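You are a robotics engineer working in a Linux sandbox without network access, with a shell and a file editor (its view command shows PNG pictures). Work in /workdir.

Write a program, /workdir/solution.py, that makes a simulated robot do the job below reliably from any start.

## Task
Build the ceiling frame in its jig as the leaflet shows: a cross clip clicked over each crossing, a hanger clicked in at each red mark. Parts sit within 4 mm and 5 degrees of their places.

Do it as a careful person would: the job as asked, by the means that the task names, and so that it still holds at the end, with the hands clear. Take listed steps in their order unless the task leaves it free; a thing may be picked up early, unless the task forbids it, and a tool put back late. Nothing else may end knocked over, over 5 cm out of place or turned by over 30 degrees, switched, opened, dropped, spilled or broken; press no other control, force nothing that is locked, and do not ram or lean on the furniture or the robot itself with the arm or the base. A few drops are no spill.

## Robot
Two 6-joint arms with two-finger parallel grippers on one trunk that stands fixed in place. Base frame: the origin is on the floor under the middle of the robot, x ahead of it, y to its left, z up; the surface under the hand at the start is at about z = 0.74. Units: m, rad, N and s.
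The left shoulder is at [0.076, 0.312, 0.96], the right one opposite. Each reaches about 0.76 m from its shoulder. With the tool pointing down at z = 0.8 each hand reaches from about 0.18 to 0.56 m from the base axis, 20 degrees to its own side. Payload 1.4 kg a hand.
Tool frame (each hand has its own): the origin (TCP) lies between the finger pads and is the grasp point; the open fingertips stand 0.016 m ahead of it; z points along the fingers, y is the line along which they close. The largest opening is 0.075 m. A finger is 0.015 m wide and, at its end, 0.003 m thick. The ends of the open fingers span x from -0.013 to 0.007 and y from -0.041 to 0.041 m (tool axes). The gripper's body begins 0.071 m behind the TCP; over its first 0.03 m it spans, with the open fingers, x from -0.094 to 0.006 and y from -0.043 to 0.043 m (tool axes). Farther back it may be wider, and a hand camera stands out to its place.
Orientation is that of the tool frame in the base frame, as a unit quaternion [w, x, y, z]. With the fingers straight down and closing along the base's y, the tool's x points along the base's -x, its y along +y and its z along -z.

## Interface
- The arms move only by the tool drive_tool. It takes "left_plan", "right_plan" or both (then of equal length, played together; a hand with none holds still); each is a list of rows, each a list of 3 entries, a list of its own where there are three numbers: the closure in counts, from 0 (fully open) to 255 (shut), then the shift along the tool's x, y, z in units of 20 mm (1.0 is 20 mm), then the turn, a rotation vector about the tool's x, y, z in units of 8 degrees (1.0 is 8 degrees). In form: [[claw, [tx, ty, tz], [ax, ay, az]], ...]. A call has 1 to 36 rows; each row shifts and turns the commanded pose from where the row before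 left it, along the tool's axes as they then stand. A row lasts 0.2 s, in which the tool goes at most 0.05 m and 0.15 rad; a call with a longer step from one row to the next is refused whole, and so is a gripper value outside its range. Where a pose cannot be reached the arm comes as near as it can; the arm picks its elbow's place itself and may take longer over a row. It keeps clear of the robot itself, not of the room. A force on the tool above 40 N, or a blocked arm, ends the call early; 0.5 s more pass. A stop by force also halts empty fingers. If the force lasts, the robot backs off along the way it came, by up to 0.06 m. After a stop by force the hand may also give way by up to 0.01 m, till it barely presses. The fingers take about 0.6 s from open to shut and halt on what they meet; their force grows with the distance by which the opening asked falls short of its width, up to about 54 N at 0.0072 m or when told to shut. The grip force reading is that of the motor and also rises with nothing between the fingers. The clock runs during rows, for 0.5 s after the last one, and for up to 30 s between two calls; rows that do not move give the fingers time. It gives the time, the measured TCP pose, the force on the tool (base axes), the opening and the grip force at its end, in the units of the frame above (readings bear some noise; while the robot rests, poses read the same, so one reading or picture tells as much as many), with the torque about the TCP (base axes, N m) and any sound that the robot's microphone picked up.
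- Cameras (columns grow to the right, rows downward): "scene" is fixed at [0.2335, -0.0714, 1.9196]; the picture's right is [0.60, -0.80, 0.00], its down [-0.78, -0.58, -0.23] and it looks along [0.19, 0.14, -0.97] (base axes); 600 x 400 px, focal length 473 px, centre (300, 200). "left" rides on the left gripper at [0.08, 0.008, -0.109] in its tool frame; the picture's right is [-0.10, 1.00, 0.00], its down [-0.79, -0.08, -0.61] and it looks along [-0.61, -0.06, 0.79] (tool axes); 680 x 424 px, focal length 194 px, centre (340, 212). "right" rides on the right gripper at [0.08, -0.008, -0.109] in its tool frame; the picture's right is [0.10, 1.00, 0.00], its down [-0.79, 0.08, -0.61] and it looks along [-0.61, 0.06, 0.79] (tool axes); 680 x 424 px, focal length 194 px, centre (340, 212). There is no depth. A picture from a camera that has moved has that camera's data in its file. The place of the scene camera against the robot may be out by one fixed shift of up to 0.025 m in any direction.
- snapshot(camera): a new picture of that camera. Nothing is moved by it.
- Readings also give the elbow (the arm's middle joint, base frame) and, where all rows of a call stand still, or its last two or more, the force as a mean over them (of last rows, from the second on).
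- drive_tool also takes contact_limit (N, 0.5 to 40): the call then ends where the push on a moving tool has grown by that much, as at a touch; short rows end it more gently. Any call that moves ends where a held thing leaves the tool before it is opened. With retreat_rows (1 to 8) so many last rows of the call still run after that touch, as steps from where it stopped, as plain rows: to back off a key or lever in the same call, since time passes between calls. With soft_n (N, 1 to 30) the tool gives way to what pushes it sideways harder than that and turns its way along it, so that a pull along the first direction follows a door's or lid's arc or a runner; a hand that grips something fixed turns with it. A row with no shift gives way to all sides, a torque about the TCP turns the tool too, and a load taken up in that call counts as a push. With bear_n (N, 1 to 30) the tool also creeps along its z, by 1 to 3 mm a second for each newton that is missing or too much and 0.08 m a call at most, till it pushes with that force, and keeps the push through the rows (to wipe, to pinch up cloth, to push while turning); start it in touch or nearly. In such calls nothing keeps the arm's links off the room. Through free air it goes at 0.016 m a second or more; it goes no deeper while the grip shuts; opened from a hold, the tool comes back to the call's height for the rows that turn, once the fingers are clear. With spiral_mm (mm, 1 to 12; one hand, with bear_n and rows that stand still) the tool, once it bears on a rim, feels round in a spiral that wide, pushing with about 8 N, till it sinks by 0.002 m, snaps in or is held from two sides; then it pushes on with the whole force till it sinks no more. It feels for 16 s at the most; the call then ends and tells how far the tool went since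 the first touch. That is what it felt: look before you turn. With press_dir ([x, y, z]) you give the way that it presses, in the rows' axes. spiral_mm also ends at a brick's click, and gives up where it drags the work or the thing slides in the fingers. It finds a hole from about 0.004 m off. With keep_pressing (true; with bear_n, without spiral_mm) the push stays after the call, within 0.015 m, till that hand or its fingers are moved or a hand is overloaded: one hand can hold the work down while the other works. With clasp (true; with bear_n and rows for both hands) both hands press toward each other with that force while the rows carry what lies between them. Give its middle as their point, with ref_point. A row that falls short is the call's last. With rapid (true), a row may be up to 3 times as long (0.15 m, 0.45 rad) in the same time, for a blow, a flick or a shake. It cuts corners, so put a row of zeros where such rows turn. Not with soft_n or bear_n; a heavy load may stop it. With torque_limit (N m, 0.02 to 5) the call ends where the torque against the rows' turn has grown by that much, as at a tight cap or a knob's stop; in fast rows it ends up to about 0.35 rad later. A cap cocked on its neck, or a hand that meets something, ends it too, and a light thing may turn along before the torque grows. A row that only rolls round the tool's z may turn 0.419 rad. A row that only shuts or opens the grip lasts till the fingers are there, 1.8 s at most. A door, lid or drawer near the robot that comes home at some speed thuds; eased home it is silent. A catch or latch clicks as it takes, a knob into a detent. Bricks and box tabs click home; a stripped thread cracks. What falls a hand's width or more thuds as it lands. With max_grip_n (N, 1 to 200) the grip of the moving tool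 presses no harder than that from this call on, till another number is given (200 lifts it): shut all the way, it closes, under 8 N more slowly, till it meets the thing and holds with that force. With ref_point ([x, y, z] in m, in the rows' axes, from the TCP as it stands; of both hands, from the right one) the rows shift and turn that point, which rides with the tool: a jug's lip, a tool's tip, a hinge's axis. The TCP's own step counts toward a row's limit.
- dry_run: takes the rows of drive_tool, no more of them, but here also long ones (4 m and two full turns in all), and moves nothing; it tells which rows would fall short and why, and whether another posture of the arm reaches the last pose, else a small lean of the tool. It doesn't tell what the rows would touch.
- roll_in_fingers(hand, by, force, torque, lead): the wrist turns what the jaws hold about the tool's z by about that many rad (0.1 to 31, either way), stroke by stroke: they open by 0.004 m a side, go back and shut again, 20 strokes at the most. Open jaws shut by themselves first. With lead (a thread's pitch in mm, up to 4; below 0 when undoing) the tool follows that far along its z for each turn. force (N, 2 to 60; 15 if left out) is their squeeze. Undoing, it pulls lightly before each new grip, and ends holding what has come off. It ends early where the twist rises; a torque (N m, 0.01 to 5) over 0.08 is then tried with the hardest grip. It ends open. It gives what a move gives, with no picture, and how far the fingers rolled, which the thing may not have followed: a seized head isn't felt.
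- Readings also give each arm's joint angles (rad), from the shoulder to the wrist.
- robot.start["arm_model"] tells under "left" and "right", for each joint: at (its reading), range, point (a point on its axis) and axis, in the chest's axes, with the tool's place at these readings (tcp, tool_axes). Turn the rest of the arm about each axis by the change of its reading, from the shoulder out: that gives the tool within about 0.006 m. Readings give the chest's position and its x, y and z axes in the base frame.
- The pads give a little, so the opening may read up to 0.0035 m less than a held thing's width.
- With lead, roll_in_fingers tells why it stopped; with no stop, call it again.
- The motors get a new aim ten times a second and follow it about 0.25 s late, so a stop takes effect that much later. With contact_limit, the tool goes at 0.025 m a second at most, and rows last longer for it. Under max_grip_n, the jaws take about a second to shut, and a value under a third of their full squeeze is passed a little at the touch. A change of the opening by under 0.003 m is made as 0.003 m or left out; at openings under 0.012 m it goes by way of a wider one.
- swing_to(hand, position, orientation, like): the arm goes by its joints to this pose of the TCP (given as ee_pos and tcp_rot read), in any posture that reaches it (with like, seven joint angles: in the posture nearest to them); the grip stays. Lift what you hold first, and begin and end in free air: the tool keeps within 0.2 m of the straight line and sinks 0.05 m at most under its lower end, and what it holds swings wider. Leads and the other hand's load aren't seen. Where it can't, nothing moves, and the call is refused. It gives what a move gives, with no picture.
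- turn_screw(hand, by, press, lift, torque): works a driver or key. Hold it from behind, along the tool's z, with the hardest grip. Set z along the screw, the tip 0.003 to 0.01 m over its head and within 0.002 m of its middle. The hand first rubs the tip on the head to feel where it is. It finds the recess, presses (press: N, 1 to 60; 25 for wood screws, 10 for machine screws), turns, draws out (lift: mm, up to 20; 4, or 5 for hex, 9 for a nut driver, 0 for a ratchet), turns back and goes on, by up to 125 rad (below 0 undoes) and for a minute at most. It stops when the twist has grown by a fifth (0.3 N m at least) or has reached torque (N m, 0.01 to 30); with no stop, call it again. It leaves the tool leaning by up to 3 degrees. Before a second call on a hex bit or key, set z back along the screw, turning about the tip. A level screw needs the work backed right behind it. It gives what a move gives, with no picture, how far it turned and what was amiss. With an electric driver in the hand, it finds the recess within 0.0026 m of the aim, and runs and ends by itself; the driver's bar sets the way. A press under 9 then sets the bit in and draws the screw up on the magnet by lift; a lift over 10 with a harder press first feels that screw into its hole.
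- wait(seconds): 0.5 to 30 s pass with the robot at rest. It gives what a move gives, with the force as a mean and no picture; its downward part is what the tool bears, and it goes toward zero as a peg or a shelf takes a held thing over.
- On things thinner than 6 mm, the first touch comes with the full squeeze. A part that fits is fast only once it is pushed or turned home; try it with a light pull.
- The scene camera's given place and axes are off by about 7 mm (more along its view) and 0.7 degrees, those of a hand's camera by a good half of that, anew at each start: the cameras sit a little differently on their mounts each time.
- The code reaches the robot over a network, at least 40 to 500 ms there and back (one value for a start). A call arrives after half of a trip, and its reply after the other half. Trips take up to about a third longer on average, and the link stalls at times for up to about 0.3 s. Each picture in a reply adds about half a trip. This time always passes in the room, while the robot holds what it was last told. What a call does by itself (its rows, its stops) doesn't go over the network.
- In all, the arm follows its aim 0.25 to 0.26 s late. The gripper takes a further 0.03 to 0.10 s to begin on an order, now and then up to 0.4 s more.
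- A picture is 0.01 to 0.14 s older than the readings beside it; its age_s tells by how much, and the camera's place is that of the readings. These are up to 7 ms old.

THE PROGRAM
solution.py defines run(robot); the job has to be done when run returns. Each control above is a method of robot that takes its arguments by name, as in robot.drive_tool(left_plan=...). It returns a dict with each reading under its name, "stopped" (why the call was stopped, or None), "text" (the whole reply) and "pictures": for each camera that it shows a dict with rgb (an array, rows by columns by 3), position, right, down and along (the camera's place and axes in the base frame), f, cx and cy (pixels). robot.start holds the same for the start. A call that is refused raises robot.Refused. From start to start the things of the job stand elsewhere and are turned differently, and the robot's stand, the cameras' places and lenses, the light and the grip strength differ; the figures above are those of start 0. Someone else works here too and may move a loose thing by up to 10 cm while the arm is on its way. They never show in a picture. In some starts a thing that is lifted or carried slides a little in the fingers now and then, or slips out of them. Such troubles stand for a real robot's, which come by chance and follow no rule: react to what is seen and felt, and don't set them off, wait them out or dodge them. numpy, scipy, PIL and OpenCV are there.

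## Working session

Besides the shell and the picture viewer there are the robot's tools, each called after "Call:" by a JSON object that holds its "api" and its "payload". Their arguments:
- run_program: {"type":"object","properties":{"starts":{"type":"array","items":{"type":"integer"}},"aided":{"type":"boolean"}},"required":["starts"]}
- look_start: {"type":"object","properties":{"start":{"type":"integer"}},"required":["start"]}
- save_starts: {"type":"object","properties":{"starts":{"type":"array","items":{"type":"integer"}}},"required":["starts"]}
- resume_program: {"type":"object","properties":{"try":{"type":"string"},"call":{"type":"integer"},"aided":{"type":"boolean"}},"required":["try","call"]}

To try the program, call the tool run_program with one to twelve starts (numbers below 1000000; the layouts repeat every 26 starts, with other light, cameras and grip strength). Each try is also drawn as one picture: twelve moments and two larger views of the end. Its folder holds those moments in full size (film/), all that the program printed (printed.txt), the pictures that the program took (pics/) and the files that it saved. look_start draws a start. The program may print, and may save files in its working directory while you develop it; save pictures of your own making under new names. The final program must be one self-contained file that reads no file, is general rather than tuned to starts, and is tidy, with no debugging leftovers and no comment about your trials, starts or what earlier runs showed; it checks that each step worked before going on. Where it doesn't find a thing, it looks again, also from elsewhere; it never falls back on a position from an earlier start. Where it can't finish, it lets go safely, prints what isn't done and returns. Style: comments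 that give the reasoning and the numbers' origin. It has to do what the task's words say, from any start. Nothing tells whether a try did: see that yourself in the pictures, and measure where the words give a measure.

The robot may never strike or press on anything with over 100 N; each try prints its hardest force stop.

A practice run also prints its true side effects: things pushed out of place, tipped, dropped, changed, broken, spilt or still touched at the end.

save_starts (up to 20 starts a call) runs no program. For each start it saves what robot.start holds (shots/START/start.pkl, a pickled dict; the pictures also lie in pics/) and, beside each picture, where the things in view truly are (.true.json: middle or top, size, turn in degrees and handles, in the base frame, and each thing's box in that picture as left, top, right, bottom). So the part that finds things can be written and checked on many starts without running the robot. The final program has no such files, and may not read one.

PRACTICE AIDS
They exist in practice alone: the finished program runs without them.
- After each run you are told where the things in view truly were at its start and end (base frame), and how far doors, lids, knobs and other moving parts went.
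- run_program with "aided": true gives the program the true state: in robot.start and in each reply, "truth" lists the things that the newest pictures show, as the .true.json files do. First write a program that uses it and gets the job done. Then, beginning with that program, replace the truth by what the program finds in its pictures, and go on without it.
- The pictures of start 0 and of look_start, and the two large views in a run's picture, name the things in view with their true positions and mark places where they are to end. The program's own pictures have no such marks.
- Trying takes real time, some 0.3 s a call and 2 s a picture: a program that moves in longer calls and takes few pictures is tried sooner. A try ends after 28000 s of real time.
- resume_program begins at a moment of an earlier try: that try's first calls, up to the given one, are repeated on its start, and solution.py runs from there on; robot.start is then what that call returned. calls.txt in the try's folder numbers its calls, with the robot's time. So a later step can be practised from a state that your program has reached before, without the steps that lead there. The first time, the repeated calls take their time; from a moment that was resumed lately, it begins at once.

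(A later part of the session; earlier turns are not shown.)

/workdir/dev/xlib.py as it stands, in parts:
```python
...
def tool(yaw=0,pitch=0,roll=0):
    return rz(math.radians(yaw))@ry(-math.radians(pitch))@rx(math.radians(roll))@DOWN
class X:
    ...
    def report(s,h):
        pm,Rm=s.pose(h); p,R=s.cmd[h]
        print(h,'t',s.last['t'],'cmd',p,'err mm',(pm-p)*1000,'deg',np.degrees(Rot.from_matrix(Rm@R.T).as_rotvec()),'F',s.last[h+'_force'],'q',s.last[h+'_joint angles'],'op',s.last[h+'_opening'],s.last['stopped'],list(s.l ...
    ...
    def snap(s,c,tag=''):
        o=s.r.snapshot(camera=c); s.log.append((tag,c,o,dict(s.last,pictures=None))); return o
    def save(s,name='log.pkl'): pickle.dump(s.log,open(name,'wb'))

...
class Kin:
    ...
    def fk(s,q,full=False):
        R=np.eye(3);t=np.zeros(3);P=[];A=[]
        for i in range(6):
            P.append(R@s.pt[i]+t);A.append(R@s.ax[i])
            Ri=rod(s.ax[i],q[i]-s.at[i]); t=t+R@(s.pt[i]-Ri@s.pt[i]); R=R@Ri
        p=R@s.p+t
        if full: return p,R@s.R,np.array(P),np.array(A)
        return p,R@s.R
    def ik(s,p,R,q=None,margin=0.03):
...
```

View /workdir/v/a.png

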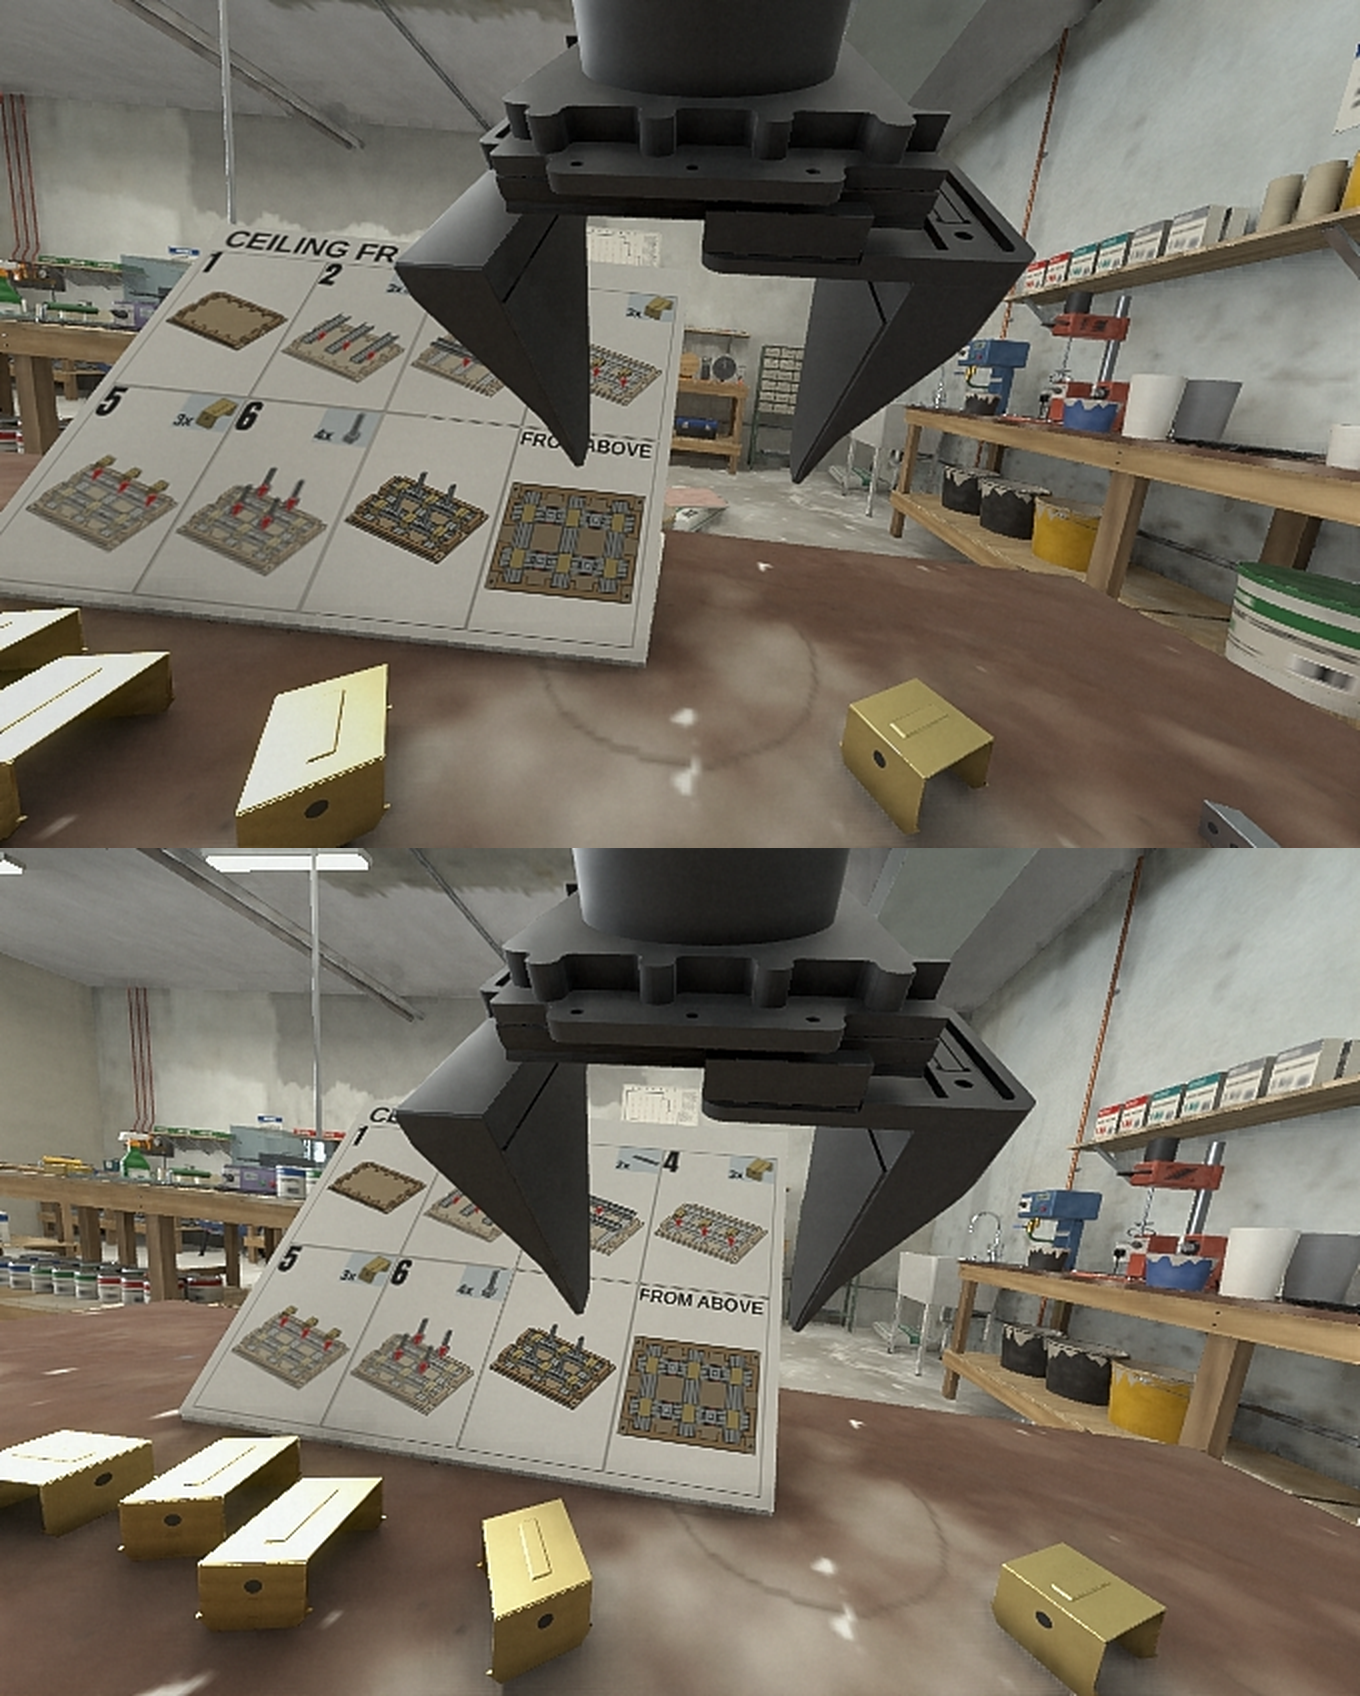

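```bash
cd /workdir; cat >> dev/xlib.py <<'EOF'

class Y(X):
    def __init__(s,robot):
        X.__init__(s,robot); s.K={h:Kin(robot.start,h) for h in('left','right')}
    def q(s,h): return np.array(s.last[h+'_joint angles'])[J]
    def mv(s,h,p,R,step=0.03,ang=0.12,**kw):
        "joint-space interpolation from the measured pose"
        K=s.K[h]; p=np.array(p,float); q0=s.q(h)
        q1,e=K.ik(p,R,q0)
        if e>1e-3: print('UNREACHABLE',h,p,e,q1); return None
        n=max(1,int(np.ceil(np.abs(q1-q0).max()/0.08)))
        while True:
            pts=[K.fk(q0+(q1-q0)*i/n) for i in range(n+1)]
            rows=[[s.claw[h],(a[1].T@(b[0]-a[0])/0.02).tolist(),(Rot.from_matrix(a[1].T@b[1]).as_rotvec()/math.radians(8)).tolist()] for a,b in zip(pts,pts[1:])]
            if max(np.linalg.norm(r[1]) for r in rows)*0.02<=step and max(np.linalg.norm(r[2]) for r in rows)*math.radians(8)<=ang: break
            n+=1
        while rows:
            s.last=s.r.drive_tool(**{h+'_plan':rows[:36]},**kw); rows=rows[36:]
        s.cmd[h]=(p,R); s.report(h); return s.last
    def view(s,h,p,R,tag=''):
        if s.mv(h,p,R): s.snap(h,tag)
EOF
cat > solution.py <<'EOF'
import sys,os; sys.path.insert(0,'/workdir/dev')
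from xlib import *
def run(robot):
    x=Y(robot)
    x.mv('left',[0.3,0.4,0.95],tool())
    x.mv('right',[0.5,-0.12,1.0],tool(15,45))
    x.view('right',[0.62,-0.09,0.89],tool(0,50),'leaf')
    x.view('right',[0.62,0.01,0.89],tool(10,58),'leaf')
    x.view('right',[0.66,-0.09,1.0],tool(0,58),'leaf')
    x.view('right',[0.66,0.0,1.0],tool(10,68),'leaf')
    x.view('right',[0.45,-0.02,0.88],tool(10,20),'jig')
    x.view('right',[0.36,0.0,0.84],tool(0,0),'jig')
    x.view('right',[0.38,-0.1,0.83],tool(60,0),'jig')
    x.view('right',[0.38,-0.22,0.81],tool(0,0),'long')
    x.view('right',[0.44,-0.18,0.79],tool(0,0),'long')
    x.view('right',[0.30,-0.22,0.80],tool(0,0),'long')
    x.mv('right',[0.30,-0.25,0.88],tool(0,0))
    x.view('right',[0.47,-0.36,0.88],tool(0,10),'hang')
    x.view('right',[0.47,-0.42,0.80],tool(0,0),'hang')
    x.mv('right',[0.47,-0.42,0.88],tool(0,0))
    x.view('right',[0.34,-0.34,0.88],tool(0,0),'hang')
    x.mv('right',[0.3,-0.4,0.95],tool())
    x.mv('left',[0.5,0.22,1.0],tool(-15,45))
    x.view('left',[0.61,0.19,0.89],tool(0,50),'leaf')
    x.view('left',[0.62,0.10,0.89],tool(-10,55),'leaf')
    x.view('left',[0.66,0.10,1.0],tool(-10,65),'leaf')
    x.view('left',[0.58,0.3,0.81],tool(0,20),'clip')
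    x.view('left',[0.53,0.28,0.80],tool(50,10),'clip')
    x.view('left',[0.3,0.31,0.80],tool(0,0),'short')
    x.view('left',[0.38,0.31,0.80],tool(0,0),'short')
    x.view('left',[0.36,0.1,0.85],tool(0,0),'jig')
    x.view('left',[0.36,0.2,0.83],tool(60,0),'jig')
    x.mv('left',[0.3,0.4,0.95],tool())
    x.save()
EOF
```

```text
(no output)
```

Call:
{"api": "run_program", "payload": {"starts": [22], "aided": true}}

```text
start 22: the program ran to its end; ended at 83 s after 51 calls; force stops 0; side effects: none; picture: runs/005_start22/film.png
truly, at the start (base frame, m): short ceiling channel middle [0.319, 0.311, 0.749], turned 3.0 degrees; short ceiling channel middle [0.311, 0.405, 0.749], turned -4.0 degrees; short ceiling channel middle [0.374, 0.55, 0.749], turned -159.0 degrees; long ceiling channel middle [0.346, -0.185, 0.749], turned -1.0 degrees; long ceiling channel middle [0.365, -0.257, 0.749], turned 1.0 degrees; gold cross clip middle [0.537, 0.304, 0.755], turned 5.0 degrees; gold cross clip middle [0.53, 0.207, 0.755], turned -140.0 degrees; gold cross clip middle [0.563, 0.125, 0.755], turned -100.0 degrees; gold cross clip middle [0.533, 0.038, 0.755], turned 3.0 degrees; gold cross clip middle [0.543, -0.065, 0.755], turned -8.0 degrees; gold cross clip middle [0.532, -0.121, 0.755], turned 3.0 degrees; ceiling hanger middle [0.234, -0.338, 0.753], turned 179.0 degrees; ceiling hanger middle [0.325, -0.34, 0.792], turned -94.0 degrees; ceiling hanger middle [0.419, -0.435, 0.753], turned -84.0 degrees; ceiling hanger middle [0.405, -0.336, 0.753], turned -44.0 degrees; leaflet middle [0.708, 0.042, 0.873], turned -87.0 degrees
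truly, at the end (base frame, m): short ceiling channel middle [0.319, 0.311, 0.749], turned 3.0 degrees; short ceiling channel middle [0.311, 0.405, 0.749], turned -4.0 degrees; short ceiling channel middle [0.374, 0.55, 0.749], turned -159.0 degrees; long ceiling channel middle [0.346, -0.185, 0.749], turned -1.0 degrees; long ceiling channel middle [0.365, -0.257, 0.749], turned 1.0 degrees; gold cross clip middle [0.537, 0.304, 0.755], turned 5.0 degrees; gold cross clip middle [0.53, 0.207, 0.755], turned -140.0 degrees; gold cross clip middle [0.563, 0.125, 0.755], turned -100.0 degrees; gold cross clip middle [0.533, 0.038, 0.755], turned 3.0 degrees; gold cross clip middle [0.543, -0.065, 0.755], turned -8.0 degrees; gold cross clip middle [0.532, -0.121, 0.755], turned 3.0 degrees; ceiling hanger middle [0.234, -0.338, 0.753], turned 179.0 degrees; ceiling hanger middle [0.325, -0.34, 0.792], turned -94.0 degrees; ceiling hanger middle [0.419, -0.435, 0.753], turned -84.0 degrees; ceiling hanger middle [0.405, -0.336, 0.753], turned -44.0 degrees
0.0, 1.187, 1.026, 1.562, -0.264] op 0.0751 None []
right t 42.1 cmd [ 0.47 -0.42  0.88] err mm [-0.2 -0.5 -6.8] deg [0.4584 0.4584 0.    ] F [4.1, -1.4, 0.2] q [-0.26, 0.862, 0.0, 1.023, 1.267, 1.567, -0.26] op 0.0751 None []
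right t 45.4 cmd [ 0.34 -0.34  0.88] err mm [ 1.3 -2.3  2.1] deg [-0.3438 -0.2292 -0.2292] F [1.3, -0.1, 0.8] q [-0.127, 0.276, 0.0, 1.906, 0.956, 1.576, -0.124] op 0.0751 None []
right t 47.4 cmd [ 0.3  -0.4   0.95] err mm [-2.8  1.2 -1.9] deg [-0.3438  0.2292 -0.3438] F [-0.2, 0.6, -0.4] q [-0.333, 0.108, 0.0, 1.838, 1.197, 1.58, -0.328] op 0.0751 None []
left t 50.5 cmd [0.5  0.22 1.  ] err mm [-4.6  2.5  1.7] deg [ 0.2537  0.0114 -0.3185] F [-1.1, 0.5, -0.4] q [0.155, 0.124, 0.0, 1.761, 0.475, 1.496, -0.082] op 0.0751 None []
left t 52.9 cmd [0.61 0.19 0.89] err mm [ 1.4 -1.5  3.6] deg [-0.1592 -0.1584 -0.2007] F [-2.2, 0.2, -1.1] q [0.241, 0.623, 0.0, 1.562, 0.093, 1.751, 0.155] op 0.0751 None []
left t 55.1 cmd [0.62 0.1  0.89] err mm [-0.5 -0.8  0.2] deg [-0.302   0.0449  0.3996] F [-0.6, -0.1, 0.8] q [0.384, 0.709, 0.0, 1.491, -0.005, 1.744, 0.131] op 0.0751 None []
left t 57.2 cmd [0.66 0.1  1.  ] err mm [ 0.9 -6.1 -7.9] deg [ 0.2613  0.4052 -0.6027] F [-2.3, 0.5, -1.8] q [0.368, 0.691, 0.0, 1.23, 0.099, 1.737, 0.077] op 0.0751 None []
left t 60.8 cmd [0.58 0.3  0.81] err mm [5.  3.  9.1] deg [-0.0398 -1.3167  0.2256] F [2.2, 1.0, 0.3] q [-0.005, 0.939, 0.0, 1.1, 0.73, 1.571, -0.002] op 0.0751 None []
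left t 64.6 cmd [0.53 0.28 0.8 ] err mm [-0.8 -1.1 -4.9] deg [-0.3709  0.594  -0.1418] F [-2.0, 0.5, 0.4] q [0.017, 0.935, 0.0, 1.183, 0.92, 1.698, 0.881] op 0.0751 None []
left t 68.9 cmd [0.3  0.31 0.8 ] err mm [-0.6 -1.3  2.7] deg [0.4584 0.4584 0.1146] F [2.3, 0.2, -0.1] q [-0.024, 0.302, 0.0, 2.246, 0.602, 1.581, -0.024] op 0.0751 None []
left t 71.2 cmd [0.38 0.31 0.8 ] err mm [-1.6  0.5  1.2] deg [-0.1146 -0.2292  0.2292] F [-1.9, -0.3, -0.1] q [-0.031, 0.538, 0.0, 1.885, 0.716, 1.569, -0.028] op 0.0751 None []
left t 74.1 cmd [0.36 0.1  0.85] err mm [-1.5 -2.5 -0.6] deg [-0.573  -0.3438  0.    ] F [-2.7, 1.8, 0.5] q [0.531, 0.564, 0.0, 1.625, 0.944, 1.564, 0.531] op 0.0751 None []
left t 77.2 cmd [0.36 0.2  0.83] err mm [2.7 0.9 0.1] deg [ 0.3242  0.584  -1.0786] F [0.4, -1.0, 0.3] q [0.188, 0.389, 0.0, 1.983, 0.78, 1.574, 1.218] op 0.0751 None []
left t 82.7 cmd [0.3  0.4  0.95] err mm [-4.5 -2.3 -1.3] deg [0.     0.     0.8021] F [-2.6, -0.2, -1.9] q [-0.339, 0.099, 0.0, 1.845, 1.196, 1.571, -0.325] op 0.0751 None []
```

```bash
cd /workdir; cat > dev/show.py <<'EOF'
import sys,pickle,numpy as np
from PIL import Image, ImageDraw
# show.py log idx[:x0,y0,x1,y1] ... ; pictures turned by 180 deg
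L=pickle.load(open(sys.argv[1],'rb')); ims=[]
for a in sys.argv[2:]:
    i,*c=a.split(':'); tag,cam,o,st=L[int(i)]
    im=Image.fromarray(o['pictures'][cam]['rgb']).rotate(180)
    if c: im=im.crop([int(v) for v in c[0].split(',')])
    n=len(sys.argv)-2
    W=1600 if n==1 else 900
    im=im.resize((W,int(im.height*W/im.width)),Image.LANCZOS); ImageDraw.Draw(im).text((4,4),a+' '+tag,fill=(255,255,0)); ims.append(im)
cols=1 if len(ims)==1 else 2; H=max(i.height for i in ims)
M=Image.new('RGB',(cols*ims[0].width,H*((len(ims)+cols-1)//cols)))
for k,im in enumerate(ims): M.paste(im,((k%cols)*im.width,(k//cols)*H))
M.save('/workdir/v/a.png')
EOF
python3 -c "
import pickle
L=pickle.load(open('runs/005_start22/log.pkl','rb'))
print([(i,l[0],l[1]) for i,l in enumerate(L)])"; python3 dev/show.py runs/005_start22/log.pkl 0:150,150,550,424 1:150,150,550,424 2:150,150,550,424 3:150,150,550,424 13:150,150,550,424 15:150,150,550,424
```

```text
[(0, 'leaf', 'right'), (1, 'leaf', 'right'), (2, 'leaf', 'right'), (3, 'leaf', 'right'), (4, 'jig', 'right'), (5, 'jig', 'right'), (6, 'jig', 'right'), (7, 'long', 'right'), (8, 'long', 'right'), (9, 'long', 'right'), (10, 'hang', 'right'), (11, 'hang', 'right'), (12, 'hang', 'right'), (13, 'leaf', 'left'), (14, 'leaf', 'left'), (15, 'leaf', 'left'), (16, 'clip', 'left'), (17, 'clip', 'left'), (18, 'short', 'left'), (19, 'short', 'left'), (20, 'jig', 'left'), (21, 'jig', 'left')]
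```

View /workdir/v/a.png

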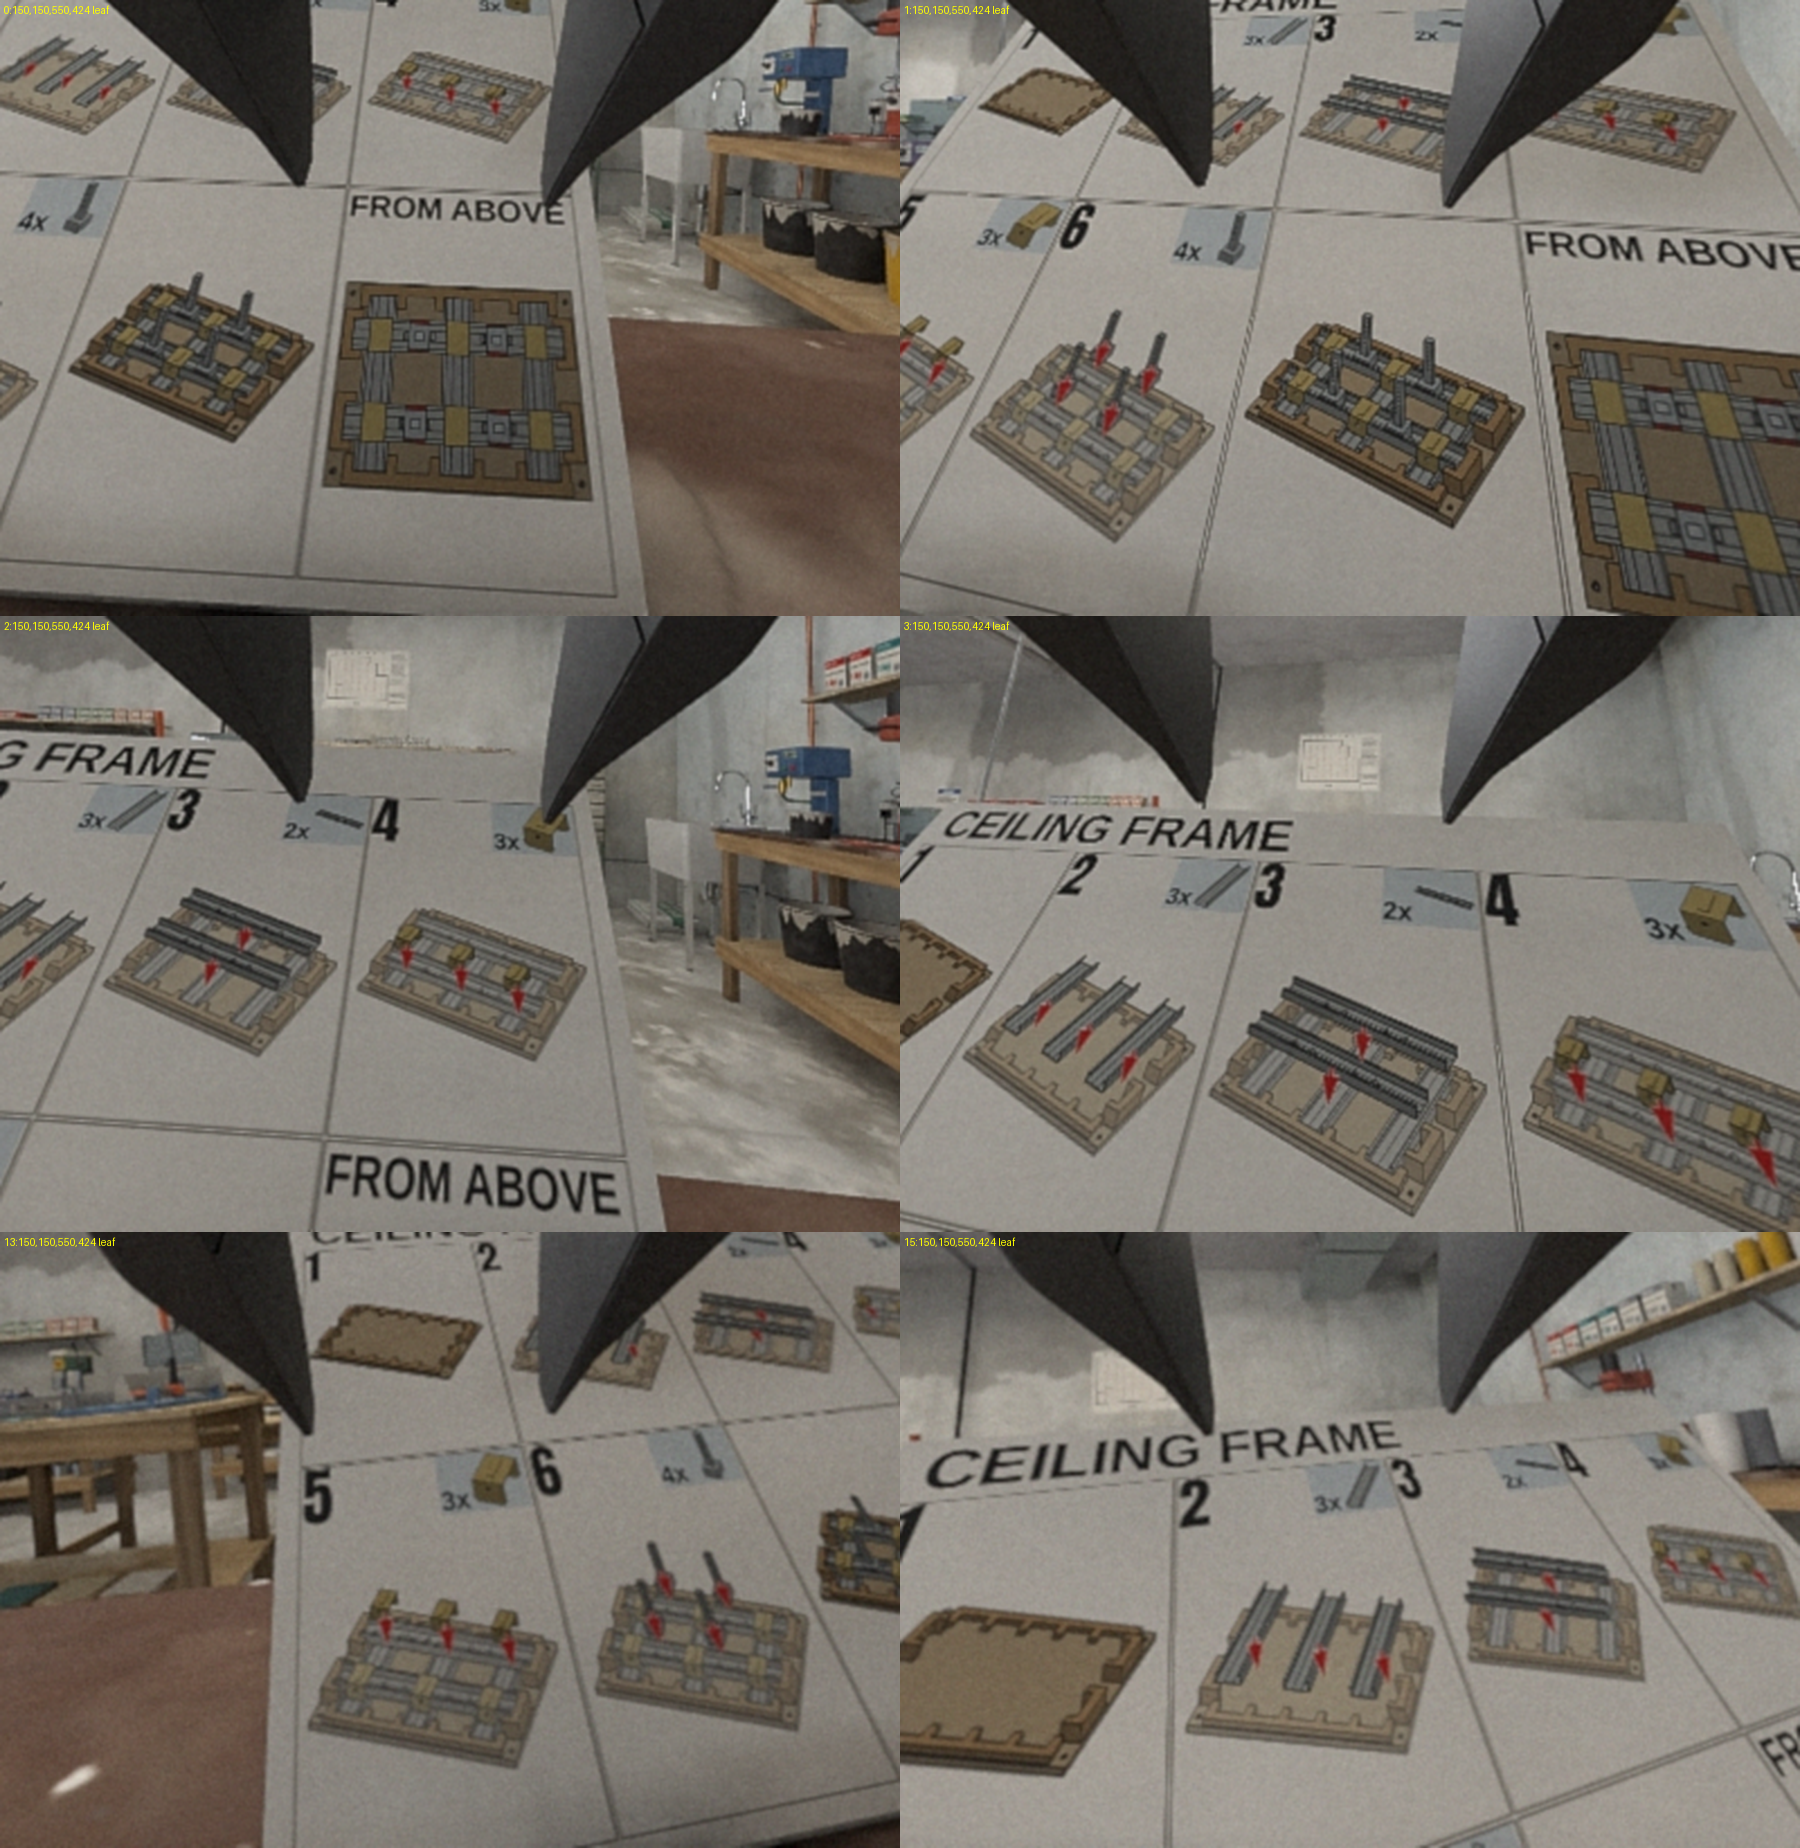

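```bash
cd /workdir; python3 dev/show.py runs/005_start22/log.pkl 4 5 6 21; cp v/a.png v/b.png;  python3 dev/show.py runs/005_start22/log.pkl 7:150,150,550,424 8:150,150,550,424 9:150,150,550,424 10:150,150,550,424 11:150,150,550,424 12:150,150,550,424
```

```text
(no output)
```

View /workdir/v/b.png

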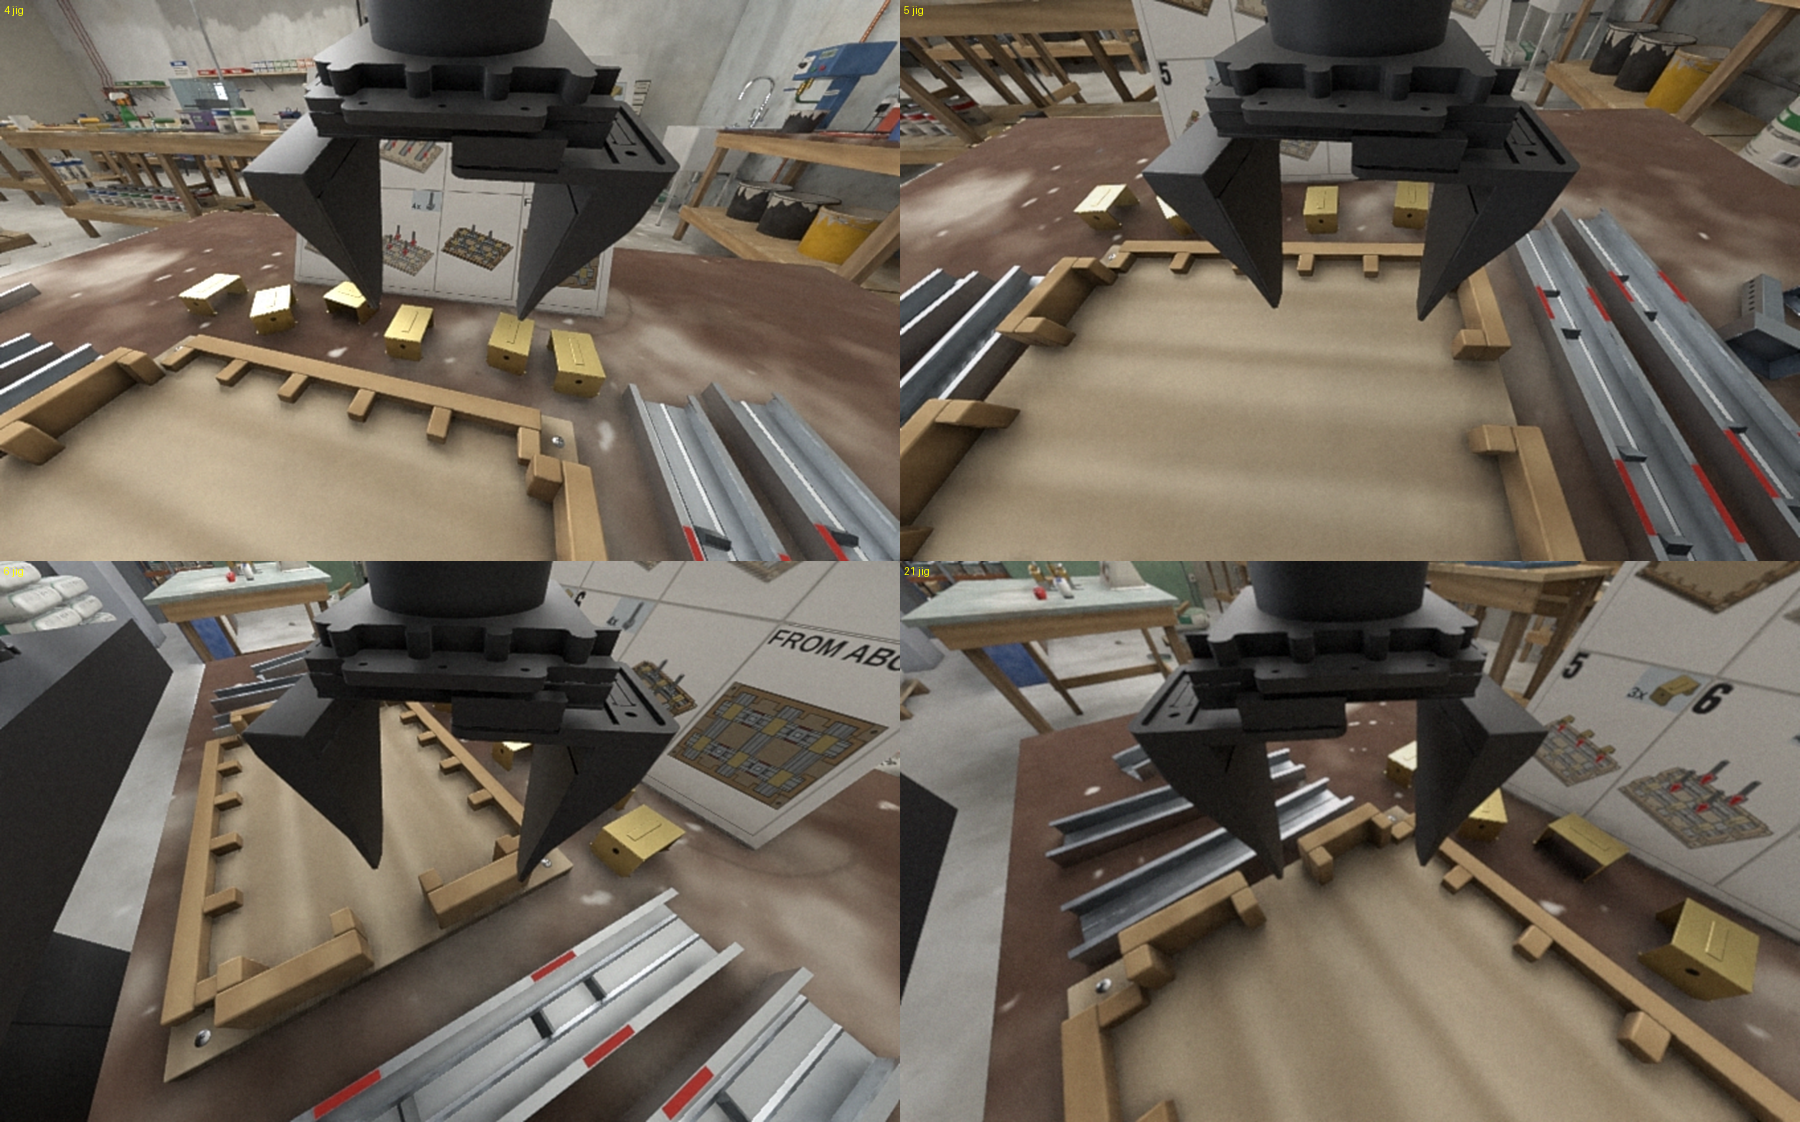

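View /workdir/v/a.png

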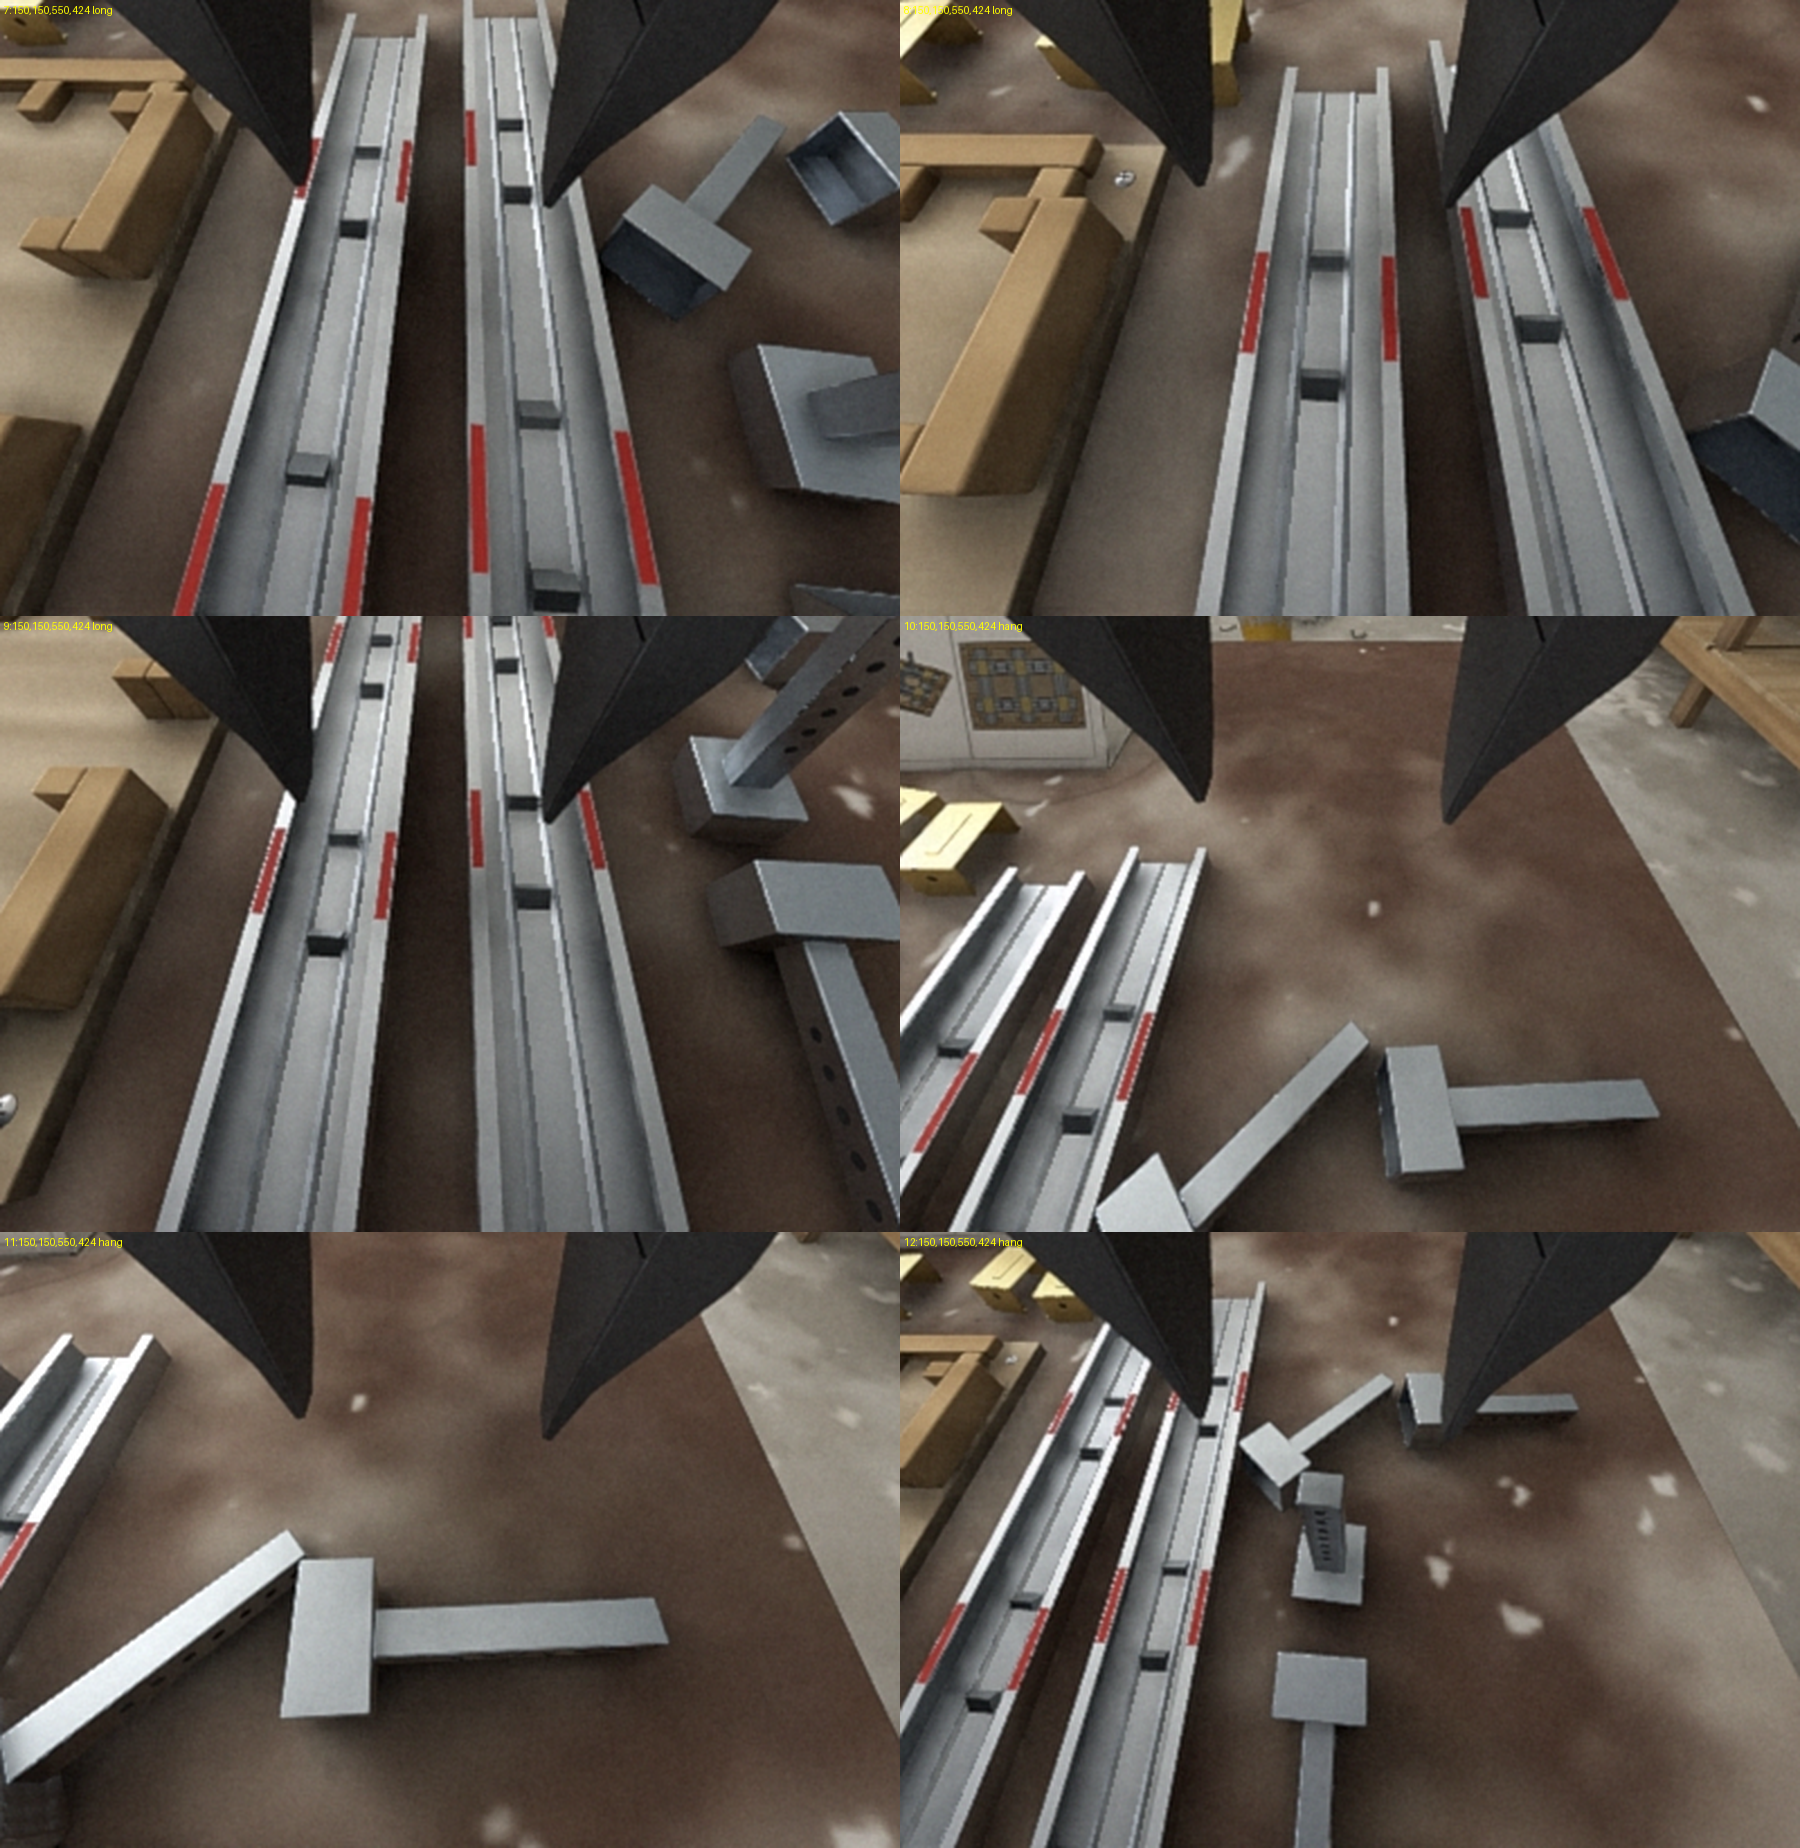

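```bash
cd /workdir; python3 dev/show.py runs/005_start22/log.pkl 16:200,170,500,400 17:200,170,500,400 18:150,150,550,424 19:150,150,550,424
```

```text
(no output)
```

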